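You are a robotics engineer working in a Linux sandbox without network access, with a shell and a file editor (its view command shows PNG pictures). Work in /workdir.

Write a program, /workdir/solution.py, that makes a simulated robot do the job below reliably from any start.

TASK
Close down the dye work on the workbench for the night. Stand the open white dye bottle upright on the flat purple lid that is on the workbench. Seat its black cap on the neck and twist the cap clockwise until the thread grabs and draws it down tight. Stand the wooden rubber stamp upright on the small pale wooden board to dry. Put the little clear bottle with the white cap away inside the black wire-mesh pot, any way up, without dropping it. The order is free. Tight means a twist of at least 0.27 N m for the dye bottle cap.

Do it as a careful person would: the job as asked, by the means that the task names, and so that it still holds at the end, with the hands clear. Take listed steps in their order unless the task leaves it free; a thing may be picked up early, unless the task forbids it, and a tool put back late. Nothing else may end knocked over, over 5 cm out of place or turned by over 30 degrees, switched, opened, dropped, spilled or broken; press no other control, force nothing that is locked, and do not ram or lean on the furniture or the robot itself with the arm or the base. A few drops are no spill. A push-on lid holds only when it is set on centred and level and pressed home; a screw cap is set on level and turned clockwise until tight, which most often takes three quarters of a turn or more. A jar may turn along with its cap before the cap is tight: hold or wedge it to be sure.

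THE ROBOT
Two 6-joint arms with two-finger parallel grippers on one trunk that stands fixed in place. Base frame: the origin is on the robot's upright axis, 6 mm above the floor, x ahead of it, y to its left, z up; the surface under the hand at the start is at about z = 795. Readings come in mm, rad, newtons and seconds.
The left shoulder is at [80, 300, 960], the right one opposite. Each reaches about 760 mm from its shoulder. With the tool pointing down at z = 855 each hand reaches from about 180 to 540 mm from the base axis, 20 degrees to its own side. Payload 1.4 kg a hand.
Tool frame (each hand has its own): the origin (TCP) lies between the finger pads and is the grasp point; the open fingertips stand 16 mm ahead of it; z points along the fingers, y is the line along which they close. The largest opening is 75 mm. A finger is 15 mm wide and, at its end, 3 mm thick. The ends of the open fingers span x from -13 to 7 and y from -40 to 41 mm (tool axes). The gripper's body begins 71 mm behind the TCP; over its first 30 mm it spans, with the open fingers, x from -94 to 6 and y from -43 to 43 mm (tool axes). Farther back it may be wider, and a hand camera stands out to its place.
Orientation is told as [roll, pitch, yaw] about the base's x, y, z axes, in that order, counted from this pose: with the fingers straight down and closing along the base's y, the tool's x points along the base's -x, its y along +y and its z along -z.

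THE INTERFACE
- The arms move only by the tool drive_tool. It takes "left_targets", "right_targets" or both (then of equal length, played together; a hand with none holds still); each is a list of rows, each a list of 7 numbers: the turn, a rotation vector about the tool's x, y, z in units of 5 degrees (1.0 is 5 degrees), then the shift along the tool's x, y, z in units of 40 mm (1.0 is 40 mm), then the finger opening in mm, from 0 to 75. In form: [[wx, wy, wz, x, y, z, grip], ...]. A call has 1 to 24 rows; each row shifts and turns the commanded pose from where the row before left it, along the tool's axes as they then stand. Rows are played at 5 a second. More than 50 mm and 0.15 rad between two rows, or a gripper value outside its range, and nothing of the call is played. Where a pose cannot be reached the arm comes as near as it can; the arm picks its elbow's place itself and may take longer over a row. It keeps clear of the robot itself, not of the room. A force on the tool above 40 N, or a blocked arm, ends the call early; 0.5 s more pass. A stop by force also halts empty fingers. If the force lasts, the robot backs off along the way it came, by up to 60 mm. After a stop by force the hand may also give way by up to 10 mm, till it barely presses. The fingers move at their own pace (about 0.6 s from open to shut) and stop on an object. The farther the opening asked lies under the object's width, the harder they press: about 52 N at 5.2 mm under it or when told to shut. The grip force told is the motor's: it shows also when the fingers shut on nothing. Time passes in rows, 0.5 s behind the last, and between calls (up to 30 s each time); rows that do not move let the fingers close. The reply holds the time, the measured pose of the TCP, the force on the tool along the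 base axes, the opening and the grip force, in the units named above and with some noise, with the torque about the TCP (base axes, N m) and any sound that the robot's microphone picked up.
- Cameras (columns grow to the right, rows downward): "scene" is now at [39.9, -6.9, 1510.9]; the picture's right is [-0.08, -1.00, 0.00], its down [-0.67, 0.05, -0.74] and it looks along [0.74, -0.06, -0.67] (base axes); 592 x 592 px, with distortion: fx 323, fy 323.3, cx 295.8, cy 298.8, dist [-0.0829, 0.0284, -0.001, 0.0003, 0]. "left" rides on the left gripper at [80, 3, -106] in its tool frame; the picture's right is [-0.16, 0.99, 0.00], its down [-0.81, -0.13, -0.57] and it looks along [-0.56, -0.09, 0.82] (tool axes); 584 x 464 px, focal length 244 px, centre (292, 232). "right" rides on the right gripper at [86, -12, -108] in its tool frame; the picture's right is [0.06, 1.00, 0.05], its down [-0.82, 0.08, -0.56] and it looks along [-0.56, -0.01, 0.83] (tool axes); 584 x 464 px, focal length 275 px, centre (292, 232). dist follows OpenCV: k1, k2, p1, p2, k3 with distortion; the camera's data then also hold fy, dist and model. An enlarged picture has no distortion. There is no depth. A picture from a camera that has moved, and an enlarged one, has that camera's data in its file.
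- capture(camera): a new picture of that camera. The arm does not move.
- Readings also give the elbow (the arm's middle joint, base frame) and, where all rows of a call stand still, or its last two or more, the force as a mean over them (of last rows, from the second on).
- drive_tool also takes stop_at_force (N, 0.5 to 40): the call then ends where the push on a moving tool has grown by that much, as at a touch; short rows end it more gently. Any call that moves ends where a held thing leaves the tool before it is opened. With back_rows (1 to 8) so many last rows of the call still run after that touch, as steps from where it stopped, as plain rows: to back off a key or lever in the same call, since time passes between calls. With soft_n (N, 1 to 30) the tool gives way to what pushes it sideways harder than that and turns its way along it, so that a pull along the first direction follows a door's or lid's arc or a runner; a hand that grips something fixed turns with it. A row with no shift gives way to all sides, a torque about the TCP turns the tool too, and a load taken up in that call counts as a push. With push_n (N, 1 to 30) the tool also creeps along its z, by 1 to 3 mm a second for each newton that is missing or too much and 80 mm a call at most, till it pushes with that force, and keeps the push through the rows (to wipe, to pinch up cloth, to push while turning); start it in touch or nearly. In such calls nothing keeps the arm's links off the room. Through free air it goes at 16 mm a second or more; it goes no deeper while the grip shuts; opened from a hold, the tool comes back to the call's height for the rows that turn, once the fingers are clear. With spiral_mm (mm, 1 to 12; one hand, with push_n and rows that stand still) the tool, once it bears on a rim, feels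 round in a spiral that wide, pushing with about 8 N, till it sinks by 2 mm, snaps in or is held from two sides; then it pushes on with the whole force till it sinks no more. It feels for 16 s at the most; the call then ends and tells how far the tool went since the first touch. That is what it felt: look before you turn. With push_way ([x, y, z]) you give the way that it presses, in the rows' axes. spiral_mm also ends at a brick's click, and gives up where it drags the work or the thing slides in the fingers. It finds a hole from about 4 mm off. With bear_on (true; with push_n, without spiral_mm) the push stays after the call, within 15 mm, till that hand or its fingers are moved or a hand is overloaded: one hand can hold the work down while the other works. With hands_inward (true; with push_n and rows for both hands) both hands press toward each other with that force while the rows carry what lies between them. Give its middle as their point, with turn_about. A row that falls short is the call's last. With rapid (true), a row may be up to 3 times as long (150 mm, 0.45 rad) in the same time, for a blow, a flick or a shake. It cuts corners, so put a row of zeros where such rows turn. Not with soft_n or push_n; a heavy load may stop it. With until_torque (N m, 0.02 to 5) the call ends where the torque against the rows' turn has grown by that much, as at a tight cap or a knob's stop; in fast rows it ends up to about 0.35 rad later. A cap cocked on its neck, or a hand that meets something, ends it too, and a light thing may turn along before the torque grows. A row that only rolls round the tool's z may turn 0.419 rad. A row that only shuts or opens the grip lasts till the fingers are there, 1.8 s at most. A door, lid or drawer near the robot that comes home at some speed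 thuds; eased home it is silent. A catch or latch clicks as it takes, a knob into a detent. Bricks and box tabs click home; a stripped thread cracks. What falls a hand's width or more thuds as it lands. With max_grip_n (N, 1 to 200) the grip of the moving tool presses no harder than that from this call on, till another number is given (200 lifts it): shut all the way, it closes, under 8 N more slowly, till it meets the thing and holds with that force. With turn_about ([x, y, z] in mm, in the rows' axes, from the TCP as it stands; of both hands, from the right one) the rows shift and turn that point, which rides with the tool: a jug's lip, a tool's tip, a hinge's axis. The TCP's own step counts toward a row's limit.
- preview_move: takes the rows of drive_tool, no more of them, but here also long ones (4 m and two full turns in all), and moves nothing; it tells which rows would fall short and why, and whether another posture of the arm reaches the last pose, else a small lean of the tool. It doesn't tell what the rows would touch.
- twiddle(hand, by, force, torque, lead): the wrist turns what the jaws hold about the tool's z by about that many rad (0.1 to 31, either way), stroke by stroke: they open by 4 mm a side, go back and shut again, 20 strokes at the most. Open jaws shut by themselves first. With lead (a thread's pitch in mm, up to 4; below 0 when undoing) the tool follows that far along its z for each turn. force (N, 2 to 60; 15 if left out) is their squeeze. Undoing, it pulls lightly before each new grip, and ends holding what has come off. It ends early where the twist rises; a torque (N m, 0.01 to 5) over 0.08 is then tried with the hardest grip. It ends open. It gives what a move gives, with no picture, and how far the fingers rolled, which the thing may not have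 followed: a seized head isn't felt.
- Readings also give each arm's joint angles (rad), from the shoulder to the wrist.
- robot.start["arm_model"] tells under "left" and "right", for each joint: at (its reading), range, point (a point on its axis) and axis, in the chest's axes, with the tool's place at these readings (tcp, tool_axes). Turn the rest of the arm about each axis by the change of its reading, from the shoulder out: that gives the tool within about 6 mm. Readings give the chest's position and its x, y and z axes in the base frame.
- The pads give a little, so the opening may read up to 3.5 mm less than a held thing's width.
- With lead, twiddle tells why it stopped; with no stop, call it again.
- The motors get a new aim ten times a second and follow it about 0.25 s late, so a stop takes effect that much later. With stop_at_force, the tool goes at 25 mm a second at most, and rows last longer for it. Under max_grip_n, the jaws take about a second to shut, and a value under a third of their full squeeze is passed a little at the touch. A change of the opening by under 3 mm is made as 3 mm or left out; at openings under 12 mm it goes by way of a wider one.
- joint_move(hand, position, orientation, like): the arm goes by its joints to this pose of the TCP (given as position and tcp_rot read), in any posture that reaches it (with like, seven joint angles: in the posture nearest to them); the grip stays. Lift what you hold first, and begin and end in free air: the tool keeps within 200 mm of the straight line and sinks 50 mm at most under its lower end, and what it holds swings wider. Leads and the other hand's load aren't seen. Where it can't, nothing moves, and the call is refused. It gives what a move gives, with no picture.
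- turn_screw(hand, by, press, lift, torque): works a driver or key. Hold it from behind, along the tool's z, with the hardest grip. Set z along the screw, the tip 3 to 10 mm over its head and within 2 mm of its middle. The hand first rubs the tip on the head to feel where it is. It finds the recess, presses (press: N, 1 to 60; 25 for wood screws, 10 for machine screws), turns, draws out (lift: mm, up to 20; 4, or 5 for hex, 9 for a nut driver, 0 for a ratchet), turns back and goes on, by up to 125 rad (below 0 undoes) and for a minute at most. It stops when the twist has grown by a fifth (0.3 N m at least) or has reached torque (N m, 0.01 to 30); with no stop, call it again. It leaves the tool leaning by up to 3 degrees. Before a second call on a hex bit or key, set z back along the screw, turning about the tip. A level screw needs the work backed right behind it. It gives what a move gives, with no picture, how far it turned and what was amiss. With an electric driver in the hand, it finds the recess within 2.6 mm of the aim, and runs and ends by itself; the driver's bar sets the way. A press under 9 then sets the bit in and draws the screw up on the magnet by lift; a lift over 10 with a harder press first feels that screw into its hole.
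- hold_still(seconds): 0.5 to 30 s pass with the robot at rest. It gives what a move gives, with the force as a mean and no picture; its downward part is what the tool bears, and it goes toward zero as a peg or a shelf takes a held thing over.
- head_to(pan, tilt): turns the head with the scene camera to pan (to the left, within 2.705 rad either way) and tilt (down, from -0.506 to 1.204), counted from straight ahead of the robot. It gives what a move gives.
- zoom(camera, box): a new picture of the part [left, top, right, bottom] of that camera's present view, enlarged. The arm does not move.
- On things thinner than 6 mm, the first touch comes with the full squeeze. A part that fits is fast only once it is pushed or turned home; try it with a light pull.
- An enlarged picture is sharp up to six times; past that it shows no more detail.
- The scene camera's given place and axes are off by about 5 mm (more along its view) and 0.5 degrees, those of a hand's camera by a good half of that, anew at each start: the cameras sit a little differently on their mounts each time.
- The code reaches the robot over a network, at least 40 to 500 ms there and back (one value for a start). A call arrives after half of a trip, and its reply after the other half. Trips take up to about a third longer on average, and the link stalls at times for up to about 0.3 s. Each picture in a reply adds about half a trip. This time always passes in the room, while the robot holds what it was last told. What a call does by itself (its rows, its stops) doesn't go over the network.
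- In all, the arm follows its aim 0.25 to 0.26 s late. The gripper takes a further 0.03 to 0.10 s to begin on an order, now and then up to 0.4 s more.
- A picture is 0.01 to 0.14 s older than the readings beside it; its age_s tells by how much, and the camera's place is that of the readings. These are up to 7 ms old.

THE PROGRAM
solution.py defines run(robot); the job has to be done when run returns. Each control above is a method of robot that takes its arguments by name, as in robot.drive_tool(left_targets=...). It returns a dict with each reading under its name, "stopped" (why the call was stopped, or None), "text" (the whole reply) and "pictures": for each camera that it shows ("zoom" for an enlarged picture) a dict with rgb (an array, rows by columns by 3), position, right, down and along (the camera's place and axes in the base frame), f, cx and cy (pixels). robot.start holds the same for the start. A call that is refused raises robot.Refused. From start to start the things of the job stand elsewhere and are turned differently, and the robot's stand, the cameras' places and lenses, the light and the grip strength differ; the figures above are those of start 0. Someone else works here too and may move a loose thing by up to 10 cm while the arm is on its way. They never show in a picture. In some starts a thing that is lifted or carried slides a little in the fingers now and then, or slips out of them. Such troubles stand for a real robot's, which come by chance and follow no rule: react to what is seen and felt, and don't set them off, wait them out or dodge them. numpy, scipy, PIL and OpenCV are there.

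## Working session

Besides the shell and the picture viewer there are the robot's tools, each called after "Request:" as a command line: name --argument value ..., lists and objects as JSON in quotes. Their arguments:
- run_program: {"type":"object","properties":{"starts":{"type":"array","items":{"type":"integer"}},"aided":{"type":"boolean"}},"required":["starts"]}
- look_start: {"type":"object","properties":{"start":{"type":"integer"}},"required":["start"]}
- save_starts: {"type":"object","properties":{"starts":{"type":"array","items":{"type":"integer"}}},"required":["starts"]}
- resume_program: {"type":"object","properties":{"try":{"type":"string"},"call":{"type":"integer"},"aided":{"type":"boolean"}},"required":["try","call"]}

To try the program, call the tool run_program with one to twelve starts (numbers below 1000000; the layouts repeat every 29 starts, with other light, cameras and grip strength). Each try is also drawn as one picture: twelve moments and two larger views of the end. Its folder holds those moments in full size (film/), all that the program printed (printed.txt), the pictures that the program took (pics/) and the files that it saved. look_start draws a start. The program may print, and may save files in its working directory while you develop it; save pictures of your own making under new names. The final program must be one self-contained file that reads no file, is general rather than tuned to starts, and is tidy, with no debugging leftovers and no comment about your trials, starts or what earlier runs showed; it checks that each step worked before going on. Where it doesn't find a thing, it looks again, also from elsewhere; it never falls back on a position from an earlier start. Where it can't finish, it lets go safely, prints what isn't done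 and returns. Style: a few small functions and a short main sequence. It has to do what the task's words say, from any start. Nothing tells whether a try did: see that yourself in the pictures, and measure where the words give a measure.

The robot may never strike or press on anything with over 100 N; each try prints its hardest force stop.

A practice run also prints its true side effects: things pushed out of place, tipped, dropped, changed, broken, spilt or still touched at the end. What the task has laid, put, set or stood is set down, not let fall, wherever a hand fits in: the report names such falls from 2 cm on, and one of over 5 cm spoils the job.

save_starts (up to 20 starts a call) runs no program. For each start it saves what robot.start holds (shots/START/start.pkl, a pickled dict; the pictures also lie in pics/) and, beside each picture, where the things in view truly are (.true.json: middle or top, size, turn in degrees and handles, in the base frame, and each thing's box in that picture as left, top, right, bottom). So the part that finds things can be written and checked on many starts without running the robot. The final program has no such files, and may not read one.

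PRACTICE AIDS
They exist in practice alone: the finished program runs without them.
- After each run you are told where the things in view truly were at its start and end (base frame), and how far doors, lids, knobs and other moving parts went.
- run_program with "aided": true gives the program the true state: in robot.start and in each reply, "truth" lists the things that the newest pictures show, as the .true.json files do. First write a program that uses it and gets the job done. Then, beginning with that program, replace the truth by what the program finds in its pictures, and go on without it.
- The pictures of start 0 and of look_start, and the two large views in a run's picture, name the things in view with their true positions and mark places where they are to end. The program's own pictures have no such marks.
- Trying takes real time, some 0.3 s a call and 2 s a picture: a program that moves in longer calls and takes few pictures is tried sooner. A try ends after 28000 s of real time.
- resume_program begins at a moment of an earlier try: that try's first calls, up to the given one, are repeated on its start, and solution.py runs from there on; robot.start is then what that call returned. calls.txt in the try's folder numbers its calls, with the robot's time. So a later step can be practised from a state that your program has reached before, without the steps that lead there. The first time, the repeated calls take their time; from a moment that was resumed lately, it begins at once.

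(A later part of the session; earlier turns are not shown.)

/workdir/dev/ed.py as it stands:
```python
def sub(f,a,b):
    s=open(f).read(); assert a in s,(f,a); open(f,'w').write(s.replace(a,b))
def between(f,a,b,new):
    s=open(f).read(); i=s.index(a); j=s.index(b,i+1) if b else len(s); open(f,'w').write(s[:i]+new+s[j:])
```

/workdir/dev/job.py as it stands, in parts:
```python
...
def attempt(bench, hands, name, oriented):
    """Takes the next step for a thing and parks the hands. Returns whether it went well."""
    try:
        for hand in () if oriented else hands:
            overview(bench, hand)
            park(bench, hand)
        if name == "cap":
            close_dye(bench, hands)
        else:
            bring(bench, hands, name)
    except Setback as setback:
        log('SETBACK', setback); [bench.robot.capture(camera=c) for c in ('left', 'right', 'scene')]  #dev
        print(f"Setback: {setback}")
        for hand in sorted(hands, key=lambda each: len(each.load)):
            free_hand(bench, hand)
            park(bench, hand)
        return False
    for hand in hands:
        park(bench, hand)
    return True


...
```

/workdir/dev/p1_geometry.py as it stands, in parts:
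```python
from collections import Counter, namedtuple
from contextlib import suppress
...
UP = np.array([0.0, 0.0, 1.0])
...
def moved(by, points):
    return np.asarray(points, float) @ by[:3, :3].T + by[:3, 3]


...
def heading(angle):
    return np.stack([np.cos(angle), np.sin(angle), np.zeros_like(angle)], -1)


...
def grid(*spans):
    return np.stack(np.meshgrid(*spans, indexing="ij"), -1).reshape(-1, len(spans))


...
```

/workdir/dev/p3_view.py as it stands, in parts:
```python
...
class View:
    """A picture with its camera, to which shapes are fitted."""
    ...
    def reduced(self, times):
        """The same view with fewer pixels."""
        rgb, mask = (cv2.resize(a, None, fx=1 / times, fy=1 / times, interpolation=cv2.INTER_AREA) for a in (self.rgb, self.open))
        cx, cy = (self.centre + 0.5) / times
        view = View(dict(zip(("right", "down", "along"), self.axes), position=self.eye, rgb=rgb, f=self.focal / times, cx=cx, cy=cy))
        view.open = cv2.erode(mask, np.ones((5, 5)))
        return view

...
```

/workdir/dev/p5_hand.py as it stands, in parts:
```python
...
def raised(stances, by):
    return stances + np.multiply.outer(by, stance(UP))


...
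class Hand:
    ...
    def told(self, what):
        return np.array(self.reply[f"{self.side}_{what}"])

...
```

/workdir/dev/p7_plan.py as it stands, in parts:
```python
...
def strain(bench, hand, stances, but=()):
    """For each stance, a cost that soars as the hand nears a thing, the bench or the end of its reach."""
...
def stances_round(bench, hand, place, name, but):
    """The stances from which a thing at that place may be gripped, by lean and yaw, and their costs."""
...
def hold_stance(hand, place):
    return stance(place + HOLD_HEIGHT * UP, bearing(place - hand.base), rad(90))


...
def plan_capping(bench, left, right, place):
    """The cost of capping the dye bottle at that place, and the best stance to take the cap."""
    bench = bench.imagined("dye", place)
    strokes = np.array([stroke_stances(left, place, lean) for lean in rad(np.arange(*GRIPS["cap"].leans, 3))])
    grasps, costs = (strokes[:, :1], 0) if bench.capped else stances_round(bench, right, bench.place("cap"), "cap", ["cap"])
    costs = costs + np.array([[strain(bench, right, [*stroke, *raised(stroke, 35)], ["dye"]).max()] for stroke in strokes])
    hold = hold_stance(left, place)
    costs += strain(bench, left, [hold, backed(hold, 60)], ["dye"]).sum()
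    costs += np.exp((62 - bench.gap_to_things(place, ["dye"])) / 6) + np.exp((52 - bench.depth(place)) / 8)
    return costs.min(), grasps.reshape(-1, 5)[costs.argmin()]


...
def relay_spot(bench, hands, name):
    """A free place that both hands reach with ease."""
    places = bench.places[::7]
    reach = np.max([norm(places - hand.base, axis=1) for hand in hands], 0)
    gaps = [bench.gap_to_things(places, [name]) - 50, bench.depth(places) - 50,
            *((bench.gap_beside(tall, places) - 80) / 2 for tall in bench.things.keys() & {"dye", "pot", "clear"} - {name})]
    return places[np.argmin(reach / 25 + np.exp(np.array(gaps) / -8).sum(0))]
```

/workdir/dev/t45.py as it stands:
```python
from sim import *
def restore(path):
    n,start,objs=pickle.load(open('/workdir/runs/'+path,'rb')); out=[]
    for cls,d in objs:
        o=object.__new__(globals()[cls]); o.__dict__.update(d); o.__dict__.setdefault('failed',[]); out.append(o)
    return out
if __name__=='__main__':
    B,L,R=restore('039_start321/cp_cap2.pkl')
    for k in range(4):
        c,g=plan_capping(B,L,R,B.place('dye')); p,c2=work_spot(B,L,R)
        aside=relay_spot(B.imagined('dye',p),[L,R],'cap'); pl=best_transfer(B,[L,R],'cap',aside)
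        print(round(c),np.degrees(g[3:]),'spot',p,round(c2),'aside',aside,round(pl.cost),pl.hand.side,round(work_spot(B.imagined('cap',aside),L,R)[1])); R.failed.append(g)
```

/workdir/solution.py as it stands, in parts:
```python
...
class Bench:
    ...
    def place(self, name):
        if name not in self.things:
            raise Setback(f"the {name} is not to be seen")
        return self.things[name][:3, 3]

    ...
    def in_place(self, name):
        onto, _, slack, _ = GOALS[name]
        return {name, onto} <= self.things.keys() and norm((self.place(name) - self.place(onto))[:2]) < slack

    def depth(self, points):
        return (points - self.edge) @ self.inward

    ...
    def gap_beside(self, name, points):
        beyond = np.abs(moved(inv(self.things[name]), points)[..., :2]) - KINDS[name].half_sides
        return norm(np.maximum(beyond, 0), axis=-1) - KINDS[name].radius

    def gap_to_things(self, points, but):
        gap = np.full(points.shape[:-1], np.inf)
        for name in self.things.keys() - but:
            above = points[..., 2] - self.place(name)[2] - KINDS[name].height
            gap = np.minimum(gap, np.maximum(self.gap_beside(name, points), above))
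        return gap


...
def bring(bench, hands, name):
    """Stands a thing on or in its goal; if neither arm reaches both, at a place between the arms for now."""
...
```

```bash
cd /workdir && awk 'length>120' solution.py
```

```text
        rgb, mask = (cv2.resize(a, None, fx=1 / times, fy=1 / times, interpolation=cv2.INTER_AREA) for a in (self.rgb, self.open))
        view = View(dict(zip(("right", "down", "along"), self.axes), position=self.eye, rgb=rgb, f=self.focal / times, cx=cx, cy=cy))
    return np.concatenate([stances[..., :3] - by * (np.sin(lean) * heading(yaw) - np.cos(lean) * UP), stances[..., 3:]], -1)
        forearm = np.vstack([end + grid(*[[-30, 30]] * 3) for end in (self.told("elbow"), moved(self.at, [-44, 0, -170]))])
    grasps, costs = (strokes[:, :1], 0) if bench.capped else stances_round(bench, right, bench.place("cap"), "cap", ["cap"])
    costs = costs + np.array([[strain(bench, right, [*stroke, *raised(stroke, 35)], ["dye"]).max()] for stroke in strokes])
            *((bench.gap_beside(tall, places) - 80) / 2 for tall in bench.things.keys() & {"dye", "pot", "clear"} - {name})]
```

```bash
cd /workdir/dev && cat > e.py <<'E'
from ed import *
f='p3_view.py'
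between(f,"        rgb, mask = (cv2.resize","        view.open = cv2.erode(mask",'''        rgb, mask = (cv2.resize(image, None, fx=1 / times, fy=1 / times, interpolation=cv2.INTER_AREA)
                     for image in (self.rgb, self.open))
        (right, down, along), (cx, cy) = self.axes, (self.centre + 0.5) / times
        camera = dict(position=self.eye, right=right, down=down, along=along, f=self.focal / times, cx=cx, cy=cy)
        view = View(dict(camera, rgb=rgb))
''')
f='p5_hand.py'
sub(f,'''    return np.concatenate([stances[..., :3] - by * (np.sin(lean) * heading(yaw) - np.cos(lean) * UP), stances[..., 3:]], -1)
''','''    along = np.sin(lean) * heading(yaw) - np.cos(lean) * UP
    return np.concatenate([stances[..., :3] - by * along, stances[..., 3:]], -1)
''')
sub(f,'''        forearm = np.vstack([end + grid(*[[-30, 30]] * 3) for end in (self.told("elbow"), moved(self.at, [-44, 0, -170]))])
''','''        cube = grid(*[[-30, 30]] * 3)
        forearm = np.vstack([self.told("elbow") + cube, moved(self.at, [-44, 0, -170]) + cube])
''')
f='p7_plan.py'
between(f,"    grasps, costs = (strokes[:, :1], 0)","    hold = hold_stance(left, place)",'''    grasps, costs = strokes[:, :1], np.zeros((len(strokes), 1))
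    if not bench.capped:
        grasps, costs = stances_round(bench, right, bench.place("cap"), "cap", ["cap"])
    costs += [[strain(bench, right, [*stroke, *raised(stroke, 35)], ["dye"]).max()] for stroke in strokes]
''')
sub(f,'''    gaps = [bench.gap_to_things(places, [name]) - 50, bench.depth(places) - 50,
            *((bench.gap_beside(tall, places) - 80) / 2 for tall in bench.things.keys() & {"dye", "pot", "clear"} - {name})]
''','''    gaps = [bench.gap_to_things(places, [name]) - 50, bench.depth(places) - 50]
    for tall in bench.things.keys() & {"dye", "pot", "clear"} - {name}:
        gaps.append((bench.gap_beside(tall, places) - 80) / 2)
''')
sub('job.py','''        else:
            bring(bench, hands, name)''','''        elif not bench.in_place(name):
            bring(bench, hands, name)''')
sub('p1_geometry.py','from collections import Counter','''"""Closes down the dye work: stamp on the board, dye bottle capped and on the lid, clear bottle in the pot.

The head camera finds the things by colour and outline, and checks the bench anew after each step. The arms' readings
are off by more than a grasp allows, so each hand takes its bearings with its own camera as it closes in.
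"""
from collections import Counter''')
E
python3 e.py && python3 t45.py && python3 sim.py stamp,cap,dye,clear 24 22 && python3 build.py job.py --final && cp ../solution.py final_a.py && awk 'length>120' ../solution.py; head -16 ../solution.py
```

```text
39 [75. 53.] spot [ 537. -119.  802.] 39 aside [542.   6. 802.] 31 right 10
43 [45. 38.] spot [ 537. -119.  802.] 43 aside [542.   6. 802.] 36 right 10
160 [75. 53.] spot [ 516. -177.  802.] 35 aside [543.   0. 802.] 153 right 11
185 [45. 38.] spot [ 516. -177.  802.] 35 aside [543.   0. 802.] 178 right 11
24 st g39 r13 d124 h44 | ca g23 r19 d63 h63 | ca g43 r37 d42 h45 | ca g12 r20 d34 h178 | dy g108 r50 d42 h55 | cl g44 r32 d62 h46 | cl g20 r24 d-10 h129
22 st g50 r35 d69 h44 | ca g33 r50 d39 h60 | ca g37 r12 d42 h168 | dy g34 r42 d42 h58 | cl g12 r50 d123 h129
"""Closes down the dye work: stamp on the board, dye bottle capped and on the lid, clear bottle in the pot.

The head camera finds the things by colour and outline, and checks the bench anew after each step. The arms' readings
are off by more than a grasp allows, so each hand takes its bearings with its own camera as it closes in.
"""
from collections import Counter, namedtuple
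from contextlib import suppress
from copy import copy

import cv2
import numpy as np
from scipy.spatial.transform import Rotation

rad = np.radians
UP = np.array([0.0, 0.0, 1.0])
```

Request:
run_program --starts '[50001,50002,50003,50004,50005,50006,50007,50008,50009,50010,50011,50012]'

```text
start 50001: the program ran to its end; ended at 595 s after 320 calls; force stops 0; side effects: none; picture: runs/042_start50001/film.png
truly, at the start (base frame, mm): small bottle middle [617.0, 277.0, 871.0], turned 43.0 degrees; pen pot middle [654.0, -355.0, 846.0], turned -110.0 degrees; dye bottle middle [695.0, -210.0, 868.0], turned -125.0 degrees; roller box lid middle [668.0, -90.0, 807.0], turned -80.0 degrees; rubber stamp middle [556.0, 191.0, 836.0], turned -40.0 degrees; test board middle [635.0, 65.0, 801.0], turned 139.0 degrees; dye bottle cap middle [589.0, -210.0, 804.0], turned -14.0 degrees; bottle cap middle [617.0, 277.0, 942.0], turned 43.0 degrees
truly, at the end (base frame, mm): small bottle middle [652.0, -356.0, 875.0], turned -17.0 degrees; pen pot middle [654.0, -355.0, 846.0], turned -110.0 degrees; dye bottle middle [669.0, -90.0, 888.0], turned -104.0 degrees; roller box lid middle [668.0, -90.0, 807.0], turned -80.0 degrees; rubber stamp middle [635.0, 66.0, 845.0], turned -110.0 degrees; test board middle [635.0, 65.0, 801.0], turned 139.0 degrees; dye bottle cap middle [669.0, -90.0, 954.0], turned 118.0 degrees
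truly, parts that move: roller box flap turns from 0 (shut) to 115 (open) degrees: -0 at the start, -0 to -0 on the way, -0 at the end; dye roller turns from 0 (shut) to 360 (open) degrees: -0 at the start, -0 to -0 on the way, -0 at the end; peg jaw turns from 0 (shut) to 27 (open) degrees: -0 at the start, -0 to -0 on the way, -0 at the end; peg jaw turns from 0 (shut) to 27 (open) degrees: -0 at the start, -0 to -0 on the way, -0 at the end; desk fan vanes turns from 0 (shut) to 180 (open) degrees: 0 at the start, 0 to 0 on the way, 0 at the end

start 50002: the program ran to its end; ended at 446 s after 280 calls; force stops 0; side effects: none; picture: runs/042_start50002/film.png
truly, at the start (base frame, mm): small bottle middle [692.0, 28.0, 871.0], turned 44.0 degrees; pen pot middle [636.0, -482.0, 846.0], turned 152.0 degrees; dye bottle middle [579.0, -301.0, 868.0], turned 90.0 degrees; roller box lid middle [568.0, -112.0, 807.0], turned 150.0 degrees; rubber stamp middle [621.0, 199.0, 836.0], turned -96.0 degrees; test board middle [575.0, 92.0, 801.0], turned 164.0 degrees; dye bottle cap middle [634.0, -257.0, 804.0], turned -32.0 degrees; bottle cap middle [692.0, 28.0, 942.0], turned 44.0 degrees; 19 mm leather strap middle [748.0, -80.0, 798.0], its own corners [[721.0, -208.0, 798.0], [728.0, -520.0, 798.0], [805.0, 356.0, 798.0], [743.0, 38.0, 798.0]], 100% lying open
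truly, at the end (base frame, mm): small bottle middle [644.0, -483.0, 875.0], turned 23.0 degrees; pen pot middle [636.0, -482.0, 846.0], turned 152.0 degrees; dye bottle middle [570.0, -111.0, 888.0], turned 111.0 degrees; roller box lid middle [568.0, -112.0, 807.0], turned 150.0 degrees; rubber stamp middle [575.0, 94.0, 845.0], turned -107.0 degrees; test board middle [575.0, 92.0, 801.0], turned 164.0 degrees; dye bottle cap middle [570.0, -111.0, 954.0], turned 69.0 degrees
truly, parts that move: peg jaw turns from 0 (shut) to 27 (open) degrees: -0 at the start, -0 to -0 on the way, -0 at the end; peg jaw turns from 0 (shut) to 27 (open) degrees: -0 at the start, -0 to -0 on the way, -0 at the end; roller box flap turns from 0 (shut) to 115 (open) degrees: -0 at the start, -0 to -0 on the way, -0 at the end; peg jaw turns from 0 (shut) to 27 (open) degrees: -0 at the start, -0 to -0 on the way, -0 at the end; dye roller turns from 0 (shut) to 360 (open) degrees: -0 at the start, -0 to -0 on the way, -0 at the end; desk fan vanes turns from 0 (shut) to 180 (open) degrees: 0 at the start, 0 to 0 on the way, 0 at the end; desk fan speed dial turns from 0 (shut) to 120 (open) degrees: 0 at the start, 0 to 0 on the way, 0 at the end

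start 50003: the program ran to its end; ended at 520 s after 355 calls; force stops 0; side effects: none; picture: runs/042_start50003/film.png
truly, at the start (base frame, mm): small bottle middle [711.0, 316.0, 868.0], turned -43.0 degrees; pen pot middle [658.0, -300.0, 843.0], turned 7.0 degrees; dye bottle middle [736.0, -88.0, 865.0], turned -108.0 degrees; roller box lid middle [605.0, 91.0, 804.0], turned -55.0 degrees; rubber stamp middle [606.0, 228.0, 833.0], turned 3.0 degrees; test board middle [713.0, 182.0, 798.0], turned 5.0 degrees; bottle cap middle [711.0, 316.0, 939.0], turned -43.0 degrees; dye bottle cap middle [631.0, -93.0, 801.0], turned 22.0 degrees
truly, at the end (base frame, mm): small bottle middle [659.0, -300.0, 872.0], turned -101.0 degrees; pen pot middle [658.0, -300.0, 843.0], turned 7.0 degrees; dye bottle middle [606.0, 93.0, 885.0], turned -101.0 degrees; roller box lid middle [605.0, 91.0, 804.0], turned -55.0 degrees; rubber stamp middle [713.0, 180.0, 842.0], turned 68.0 degrees; test board middle [713.0, 182.0, 798.0], turned 5.0 degrees; dye bottle cap middle [606.0, 93.0, 951.0], turned -145.0 degrees
truly, parts that move: roller box flap turns from 0 (shut) to 115 (open) degrees: -0 at the start, -0 to -0 on the way, -0 at the end; dye roller turns from 0 (shut) to 360 (open) degrees: -0 at the start, -0 to -0 on the way, -0 at the end

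start 50004: the program ran to its end; ended at 542 s after 318 calls; force stops 0; side effects: none; picture: runs/042_start50004/film.png
truly, at the start (base frame, mm): small bottle middle [730.0, 344.0, 872.0], turned 48.0 degrees; pen pot middle [724.0, -246.0, 847.0], turned -54.0 degrees; dye bottle middle [743.0, -120.0, 869.0], turned -67.0 degrees; roller box lid middle [634.0, 22.0, 808.0], turned -18.0 degrees; rubber stamp middle [671.0, 249.0, 837.0], turned 94.0 degrees; test board middle [705.0, 154.0, 802.0], turned -102.0 degrees; dye bottle cap middle [627.0, -113.0, 805.0], turned 42.0 degrees; bottle cap middle [730.0, 344.0, 943.0], turned 48.0 degrees
truly, at the end (base frame, mm): small bottle middle [726.0, -249.0, 876.0], turned -12.0 degrees; pen pot middle [724.0, -246.0, 847.0], turned -54.0 degrees; dye bottle middle [635.0, 23.0, 889.0], turned -44.0 degrees; roller box lid middle [634.0, 22.0, 808.0], turned -18.0 degrees; rubber stamp middle [705.0, 160.0, 846.0], turned 21.0 degrees; test board middle [705.0, 154.0, 802.0], turned -102.0 degrees; dye bottle cap middle [635.0, 23.0, 955.0], turned -132.0 degrees
truly, parts that move: roller box flap turns from 0 (shut) to 115 (open) degrees: -0 at the start, -0 to -0 on the way, -0 at the end; dye roller turns from 0 (shut) to 360 (open) degrees: -0 at the start, -0 to -0 on the way, -0 at the end; peg jaw turns from 0 (shut) to 27 (open) degrees: -0 at the start, -0 to -0 on the way, -0 at the end; desk fan vanes turns from 0 (shut) to 180 (open) degrees: 0 at the start, 0 to 0 on the way, 0 at the end

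start 50005: the program ran to its end; ended at 577 s after 343 calls; force stops 0; side effects: none; picture: runs/042_start50005/film.png
truly, at the start (base frame, mm): small bottle middle [675.0, 311.0, 883.0], turned -102.0 degrees; pen pot middle [540.0, -257.0, 858.0], turned -128.0 degrees; dye bottle middle [718.0, -259.0, 880.0], turned 12.0 degrees; roller box lid middle [659.0, 30.0, 819.0], turned -81.0 degrees; rubber stamp middle [542.0, 248.0, 848.0], turned -43.0 degrees; test board middle [684.0, 196.0, 813.0], turned 48.0 degrees; bottle cap middle [675.0, 311.0, 954.0], turned -102.0 degrees; dye bottle cap middle [673.0, -147.0, 816.0], turned 61.0 degrees; 19 mm leather strap middle [771.0, 77.0, 810.0], its own corners [[759.0, -53.0, 810.0], [801.0, -362.0, 810.0], [778.0, 518.0, 810.0], [753.0, 194.0, 810.0]], 100% lying open
truly, at the end (base frame, mm): small bottle middle [542.0, -258.0, 887.0], turned -163.0 degrees; pen pot middle [540.0, -257.0, 858.0], turned -128.0 degrees; dye bottle middle [664.0, 29.0, 900.0], turned 25.0 degrees; roller box lid middle [659.0, 30.0, 819.0], turned -81.0 degrees; rubber stamp middle [685.0, 192.0, 857.0], turned -42.0 degrees; test board middle [684.0, 196.0, 813.0], turned 48.0 degrees; bottle cap middle [542.0, -258.0, 958.0], turned -163.0 degrees; dye bottle cap middle [664.0, 29.0, 966.0], turned 174.0 degrees
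truly, parts that move: dye roller turns from 0 (shut) to 360 (open) degrees: -0 at the start, -0 to -0 on the way, -0 at the end; roller box flap turns from 0 (shut) to 115 (open) degrees: -0 at the start, -0 to -0 on the way, -0 at the end; desk fan vanes turns from 0 (shut) to 180 (open) degrees: 0 at the start, 0 to 0 on the way, 0 at the end; desk fan speed dial turns from 0 (shut) to 120 (open) degrees: 0 at the start, 0 to 0 on the way, 0 at the end; peg jaw turns from 0 (shut) to 27 (open) degrees: -0 at the start, -0 to -0 on the way, -0 at the end

start 50006: the program ran to its end; ended at 493 s after 323 calls; force stops 0; side effects: none; picture: runs/042_start50006/film.png
truly, at the start (base frame, mm): small bottle middle [729.0, 222.0, 868.0], turned -78.0 degrees; pen pot middle [541.0, -408.0, 843.0], turned 61.0 degrees; dye bottle middle [642.0, -400.0, 865.0], turned -173.0 degrees; roller box lid middle [662.0, -113.0, 804.0], turned -100.0 degrees; rubber stamp middle [582.0, 177.0, 833.0], turned -79.0 degrees; test board middle [715.0, 20.0, 798.0], turned 172.0 degrees; dye bottle cap middle [580.0, -224.0, 801.0], turned 0.0 degrees; bottle cap middle [729.0, 222.0, 939.0], turned -78.0 degrees
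truly, at the end (base frame, mm): small bottle middle [546.0, -411.0, 872.0], turned -146.0 degrees; pen pot middle [541.0, -408.0, 843.0], turned 61.0 degrees; dye bottle middle [662.0, -115.0, 885.0], turned 163.0 degrees; roller box lid middle [662.0, -113.0, 804.0], turned -100.0 degrees; rubber stamp middle [720.0, 25.0, 842.0], turned -95.0 degrees; test board middle [715.0, 20.0, 798.0], turned 172.0 degrees; dye bottle cap middle [662.0, -115.0, 951.0], turned 119.0 degrees; bottle cap middle [546.0, -411.0, 943.0], turned -146.0 degrees
truly, parts that move: dye roller turns from 0 (shut) to 360 (open) degrees: -0 at the start, -0 to -0 on the way, -0 at the end; peg jaw turns from 0 (shut) to 27 (open) degrees: -0 at the start, -0 to -0 on the way, -0 at the end; roller box flap turns from 0 (shut) to 115 (open) degrees: -0 at the start, -0 to -0 on the way, -0 at the end; peg jaw turns from 0 (shut) to 27 (open) degrees: -0 at the start, -0 to -0 on the way, -0 at the end; peg jaw turns from 0 (shut) to 27 (open) degrees: -0 at the start, -0 to -0 on the way, -0 at the end

start 50007: the program ran to its end; ended at 543 s after 316 calls; force stops 0; side effects: none; picture: runs/042_start50007/film.png
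truly, at the start (base frame, mm): small bottle middle [658.0, 191.0, 872.0], turned 65.0 degrees; pen pot middle [499.0, -435.0, 847.0], turned -104.0 degrees; dye bottle middle [673.0, -378.0, 869.0], turned 143.0 degrees; roller box lid middle [568.0, -139.0, 808.0], turned 1.0 degrees; rubber stamp middle [549.0, 206.0, 837.0], turned 106.0 degrees; test board middle [636.0, -21.0, 802.0], turned -93.0 degrees; dye bottle cap middle [664.0, -245.0, 805.0], turned 54.0 degrees; bottle cap middle [658.0, 191.0, 943.0], turned 65.0 degrees; 19 mm leather strap middle [765.0, -83.0, 799.0], its own corners [[741.0, -212.0, 799.0], [752.0, -523.0, 799.0], [817.0, 354.0, 799.0], [759.0, 34.0, 799.0]], 100% lying open
truly, at the end (base frame, mm): small bottle middle [499.0, -437.0, 876.0], turned -6.0 degrees; pen pot middle [499.0, -435.0, 847.0], turned -104.0 degrees; dye bottle middle [569.0, -138.0, 889.0], turned 176.0 degrees; roller box lid middle [568.0, -139.0, 808.0], turned 1.0 degrees; rubber stamp middle [640.0, -18.0, 846.0], turned 22.0 degrees; test board middle [636.0, -21.0, 802.0], turned -93.0 degrees; dye bottle cap middle [569.0, -138.0, 955.0], turned -173.0 degrees; bottle cap middle [499.0, -437.0, 947.0], turned -6.0 degrees
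truly, parts that move: peg jaw turns from 0 (shut) to 27 (open) degrees: -0 at the start, -0 to -0 on the way, -0 at the end; peg jaw turns from 0 (shut) to 27 (open) degrees: -0 at the start, -0 to -0 on the way, -0 at the end; peg jaw turns from 0 (shut) to 27 (open) degrees: -0 at the start, -0 to -0 on the way, -0 at the end; roller box flap turns from 0 (shut) to 115 (open) degrees: -0 at the start, -0 to -0 on the way, -0 at the end; dye roller turns from 0 (shut) to 360 (open) degrees: -0 at the start, -0 to -0 on the way, -0 at the end

start 50008: the program ran to its end; ended at 636 s after 349 calls; force stops 0; side effects: none; picture: runs/042_start50008/film.png
truly, at the start (base frame, mm): small bottle middle [643.0, 322.0, 866.0], turned 111.0 degrees; pen pot middle [651.0, -260.0, 840.0], turned 148.0 degrees; dye bottle middle [616.0, -150.0, 862.0], turned -50.0 degrees; roller box lid middle [670.0, 46.0, 801.0], turned 6.0 degrees; rubber stamp middle [523.0, 297.0, 830.0], turned 30.0 degrees; test board middle [657.0, 167.0, 796.0], turned -120.0 degrees; bottle cap middle [643.0, 322.0, 937.0], turned 111.0 degrees; dye bottle cap middle [568.0, -53.0, 799.0], turned 22.0 degrees; 19 mm leather strap middle [750.0, 105.0, 792.0], its own corners [[748.0, -26.0, 792.0], [812.0, -331.0, 792.0], [726.0, 544.0, 792.0], [724.0, 219.0, 792.0]], 100% lying open; 19 mm leather strap middle [779.0, 122.0, 792.0], its own corners [[779.0, -34.0, 792.0], [840.0, -313.0, 792.0], [754.0, 562.0, 792.0], [735.0, 560.0, 792.0]], 100% lying open
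truly, at the end (base frame, mm): small bottle middle [651.0, -263.0, 870.0], turned 48.0 degrees; pen pot middle [651.0, -260.0, 840.0], turned 148.0 degrees; dye bottle middle [669.0, 48.0, 882.0], turned -35.0 degrees; roller box lid middle [670.0, 47.0, 801.0], turned 6.0 degrees; rubber stamp middle [660.0, 167.0, 839.0], turned -17.0 degrees; test board middle [657.0, 167.0, 796.0], turned -120.0 degrees; dye bottle cap middle [669.0, 48.0, 949.0], turned -168.0 degrees; bottle cap middle [651.0, -263.0, 941.0], turned 48.0 degrees
truly, parts that move: roller box flap turns from 0 (shut) to 115 (open) degrees: -0 at the start, -0 to -0 on the way, -0 at the end; dye roller turns from 0 (shut) to 360 (open) degrees: -0 at the start, -0 to -0 on the way, -0 at the end; desk fan vanes turns from 0 (shut) to 180 (open) degrees: 0 at the start, 0 to 0 on the way, 0 at the end

start 50009: the program ran to its end; ended at 516 s after 283 calls; force stops 0; side effects: none; picture: runs/042_start50009/film.png
truly, at the start (base frame, mm): small bottle middle [690.0, -204.0, 875.0], turned -134.0 degrees; pen pot middle [244.0, -738.0, 850.0], turned -175.0 degrees; dye bottle middle [472.0, -560.0, 872.0], turned 104.0 degrees; roller box lid middle [511.0, -364.0, 811.0], turned -35.0 degrees; rubber stamp middle [599.0, -167.0, 840.0], turned 144.0 degrees; test board middle [664.0, -318.0, 805.0], turned 29.0 degrees; bottle cap middle [690.0, -204.0, 946.0], turned -134.0 degrees; 19 mm leather strap middle [616.0, -509.0, 802.0], its own corners [[518.0, -595.0, 802.0], [336.0, -848.0, 802.0], [925.0, -195.0, 802.0], [684.0, -412.0, 802.0]], 100% lying open; 19 mm leather strap middle [649.0, -518.0, 802.0], its own corners [[533.0, -623.0,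 802.0], [368.0, -856.0, 802.0], [957.0, -203.0, 802.0], [943.0, -191.0, 802.0]], 100% lying open; 19 mm leather strap middle [682.0, -527.0, 802.0], its own corners [[548.0, -651.0, 802.0], [400.0, -865.0, 802.0], [989.0, -211.0, 802.0], [974.0, -199.0, 802.0]], 100% lying open; dye roller middle [663.0, 594.0, 822.0], turned to -0.0 degrees (shut 0.0, open 360.0); roller box middle [645.0, 609.0, 817.0], turned -43.0 degrees; roller box flap middle [633.0, 631.0, 831.0], turned to -0.0 degrees (shut 0.0, open 115.0)
truly, at the end (base frame, mm): small bottle middle [247.0, -740.0, 879.0], turned 151.0 degrees; pen pot middle [244.0, -738.0, 850.0], turned -175.0 degrees; dye bottle middle [514.0, -366.0, 892.0], turned 118.0 degrees; roller box lid middle [511.0, -364.0, 811.0], turned -35.0 degrees; rubber stamp middle [662.0, -320.0, 849.0], turned 116.0 degrees; test board middle [664.0, -318.0, 805.0], turned 29.0 degrees; dye bottle cap middle [514.0, -366.0, 958.0], turned 106.0 degrees
truly, parts that move: dye roller turns from 0 (shut) to 360 (open) degrees: -0 at the start, -0 to -0 on the way, -0 at the end; roller box flap turns from 0 (shut) to 115 (open) degrees: -0 at the start, -0 to -0 on the way, -0 at the end; peg jaw turns from 0 (shut) to 27 (open) degrees: -0 at the start, -0 to -0 on the way, -0 at the end; peg jaw turns from 0 (shut) to 27 (open) degrees: -0 at the start, -0 to -0 on the way, -0 at the end; peg jaw turns from 0 (shut) to 27 (open) degrees: -0 at the start, -0 to -0 on the way, -0 at the end; desk fan vanes turns from 0 (shut) to 180 (open) degrees: 0 at the start, 0 to 0 on the way, 0 at the end; desk fan speed dial turns from 0 (shut) to 120 (open) degrees: 0 at the start, 0 to 0 on the way, 0 at the end

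start 50010: the program ran to its end; ended at 472 s after 295 calls; force stops 0; side effects: none; picture: runs/042_start50010/film.png
truly, at the start (base frame, mm): small bottle middle [626.0, -239.0, 875.0], turned 44.0 degrees; pen pot middle [341.0, -718.0, 849.0], turned -128.0 degrees; dye bottle middle [470.0, -597.0, 871.0], turned -160.0 degrees; roller box lid middle [490.0, -451.0, 810.0], turned 42.0 degrees; rubber stamp middle [739.0, -163.0, 839.0], turned -97.0 degrees; test board middle [670.0, -329.0, 805.0], turned -63.0 degrees; bottle cap middle [626.0, -239.0, 946.0], turned 44.0 degrees; 19 mm leather strap middle [624.0, -506.0, 801.0], its own corners [[527.0, -595.0, 801.0], [351.0, -852.0, 801.0], [925.0, -185.0, 801.0], [689.0, -408.0, 801.0]], 100% lying open; 19 mm leather strap middle [657.0, -515.0, 801.0], its own corners [[543.0, -622.0, 801.0], [383.0, -860.0, 801.0], [958.0, -193.0, 801.0], [943.0, -181.0, 801.0]], 100% lying open; 19 mm leather strap middle [689.0, -523.0, 801.0], its own corners [[558.0, -650.0, 801.0], [416.0, -867.0, 801.0], [989.0, -200.0, 801.0], [974.0, -188.0, 801.0]], 100% lying open; dye roller middle [645.0, 597.0, 821.0], turned to -0.0 degrees (shut 0.0, open 360.0); roller box middle [627.0, 612.0, 816.0], turned -42.0 degrees; roller box flap middle [614.0, 633.0, 831.0], turned to -0.0 degrees (shut 0.0, open 115.0); dye roller middle [729.0, -595.0, 821.0], turned to -0.0 degrees (shut 0.0, open 360.0); roller box middle [744.0, -578.0, 816.0], turned -134.0 degrees
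truly, at the end (base frame, mm): small bottle middle [345.0, -723.0, 879.0], turned -18.0 degrees; pen pot middle [341.0, -718.0, 849.0], turned -128.0 degrees; dye bottle middle [489.0, -450.0, 891.0], turned -149.0 degrees; roller box lid middle [490.0, -451.0, 810.0], turned 42.0 degrees; rubber stamp middle [670.0, -331.0, 848.0], turned -21.0 degrees; test board middle [670.0, -329.0, 805.0], turned -63.0 degrees; dye bottle cap middle [489.0, -450.0, 958.0], turned 117.0 degrees
truly, parts that move: dye roller turns from 0 (shut) to 360 (open) degrees: -0 at the start, -0 to -0 on the way, -0 at the end; roller box flap turns from 0 (shut) to 115 (open) degrees: -0 at the start, -0 to -0 on the way, -0 at the end; dye roller turns from 0 (shut) to 360 (open) degrees: -0 at the start, -0 to -0 on the way, -0 at the end; dye roller turns from 0 (shut) to 360 (open) degrees: -0 at the start, -0 to -0 on the way, -0 at the end; peg jaw turns from 0 (shut) to 27 (open) degrees: -0 at the start, -0 to -0 on the way, -0 at the end; peg jaw turns from 0 (shut) to 27 (open) degrees: -0 at the start, -0 to -0 on the way, -0 at the end; desk fan vanes turns from 0 (shut) to 180 (open) degrees: 0 at the start, 0 to 0 on the way, 0 at the end

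start 50011: the program ran to its end; ended at 558 s after 342 calls; force stops 0; side effects: none; picture: runs/042_start50011/film.png
truly, at the start (base frame, mm): small bottle middle [651.0, 419.0, 878.0], turned -64.0 degrees; pen pot middle [716.0, -208.0, 852.0], turned 11.0 degrees; dye bottle middle [612.0, -171.0, 874.0], turned 39.0 degrees; roller box lid middle [586.0, 111.0, 813.0], turned -122.0 degrees; rubber stamp middle [676.0, 323.0, 842.0], turned -173.0 degrees; test board middle [700.0, 229.0, 808.0], turned 3.0 degrees; bottle cap middle [651.0, 419.0, 949.0], turned -64.0 degrees; dye bottle cap middle [692.0, -36.0, 811.0], turned 16.0 degrees
truly, at the end (base frame, mm): small bottle middle [715.0, -209.0, 882.0], turned -124.0 degrees; pen pot middle [716.0, -208.0, 852.0], turned 11.0 degrees; dye bottle middle [589.0, 112.0, 894.0], turned 77.0 degrees; roller box lid middle [586.0, 110.0, 813.0], turned -121.0 degrees; rubber stamp middle [701.0, 238.0, 851.0], turned 112.0 degrees; test board middle [700.0, 229.0, 808.0], turned 3.0 degrees; dye bottle cap middle [589.0, 112.0, 961.0], turned 173.0 degrees
truly, parts that move: roller box flap turns from 0 (shut) to 115 (open) degrees: -0 at the start, -0 to -0 on the way, -0 at the end; dye roller turns from 0 (shut) to 360 (open) degrees: -0 at the start, -0 to -0 on the way, -0 at the end; peg jaw turns from 0 (shut) to 27 (open) degrees: -0 at the start, -0 to -0 on the way, -0 at the end; peg jaw turns from 0 (shut) to 27 (open) degrees: -0 at the start, -0 to -0 on the way, -0 at the end; peg jaw turns from 0 (shut) to 27 (open) degrees: -0 at the start, -0 to -0 on the way, -0 at the end; desk fan vanes turns from 0 (shut) to 180 (open) degrees: 0 at the start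, 0 to 0 on the way, 0 at the end

start 50012: the program ran to its end; ended at 666 s after 369 calls; force stops 0; side effects: none; picture: runs/042_start50012/film.png
truly, at the start (base frame, mm): small bottle middle [738.0, 210.0, 875.0], turned 113.0 degrees; pen pot middle [553.0, -314.0, 850.0], turned 13.0 degrees; dye bottle middle [673.0, -314.0, 872.0], turned 0.0 degrees; roller box lid middle [652.0, -144.0, 811.0], turned 78.0 degrees; rubber stamp middle [562.0, 71.0, 840.0], turned -114.0 degrees; test board middle [655.0, 50.0, 805.0], turned 27.0 degrees; dye bottle cap middle [575.0, -236.0, 808.0], turned 13.0 degrees; bottle cap middle [738.0, 210.0, 946.0], turned 113.0 degrees
truly, at the end (base frame, mm): small bottle middle [555.0, -316.0, 879.0], turned 55.0 degrees; pen pot middle [553.0, -314.0, 850.0], turned 13.0 degrees; dye bottle middle [653.0, -143.0, 892.0], turned -20.0 degrees; roller box lid middle [652.0, -144.0, 811.0], turned 78.0 degrees; rubber stamp middle [660.0, 56.0, 849.0], turned -76.0 degrees; test board middle [655.0, 50.0, 805.0], turned 27.0 degrees; bottle cap middle [555.0, -316.0, 950.0], turned 55.0 degrees; dye bottle cap middle [653.0, -143.0, 958.0], turned -139.0 degrees
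truly, parts that move: roller box flap turns from 0 (shut) to 115 (open) degrees: -0 at the start, -0 to -0 on the way, -0 at the end; dye roller turns from 0 (shut) to 360 (open) degrees: -0 at the start, -0 to -0 on the way, -0 at the end; peg jaw turns from 0 (shut) to 27 (open) degrees: -0 at the start, -0 to -0 on the way, -0 at the end; peg jaw turns from 0 (shut) to 27 (open) degrees: -0 at the start, -0 to -0 on the way, -0 at the end; peg jaw turns from 0 (shut) to 27 (open) degrees: -0 at the start, -0 to -0 on the way, -0 at the end
```

```bash
cd /workdir && cmp solution.py dev/final_a.py && echo same && wc solution.py && ls runs | tail -14 && ls runs/042_start50001
```

```text
same
 1234  7073 57918 solution.py
040_start342
041_start339
042_start50001
042_start50002
042_start50003
042_start50004
042_start50005
042_start50006
042_start50007
042_start50008
042_start50009
042_start50010
042_start50011
042_start50012
calls.txt
film
film.png
pics
printed.txt
solution.py
```

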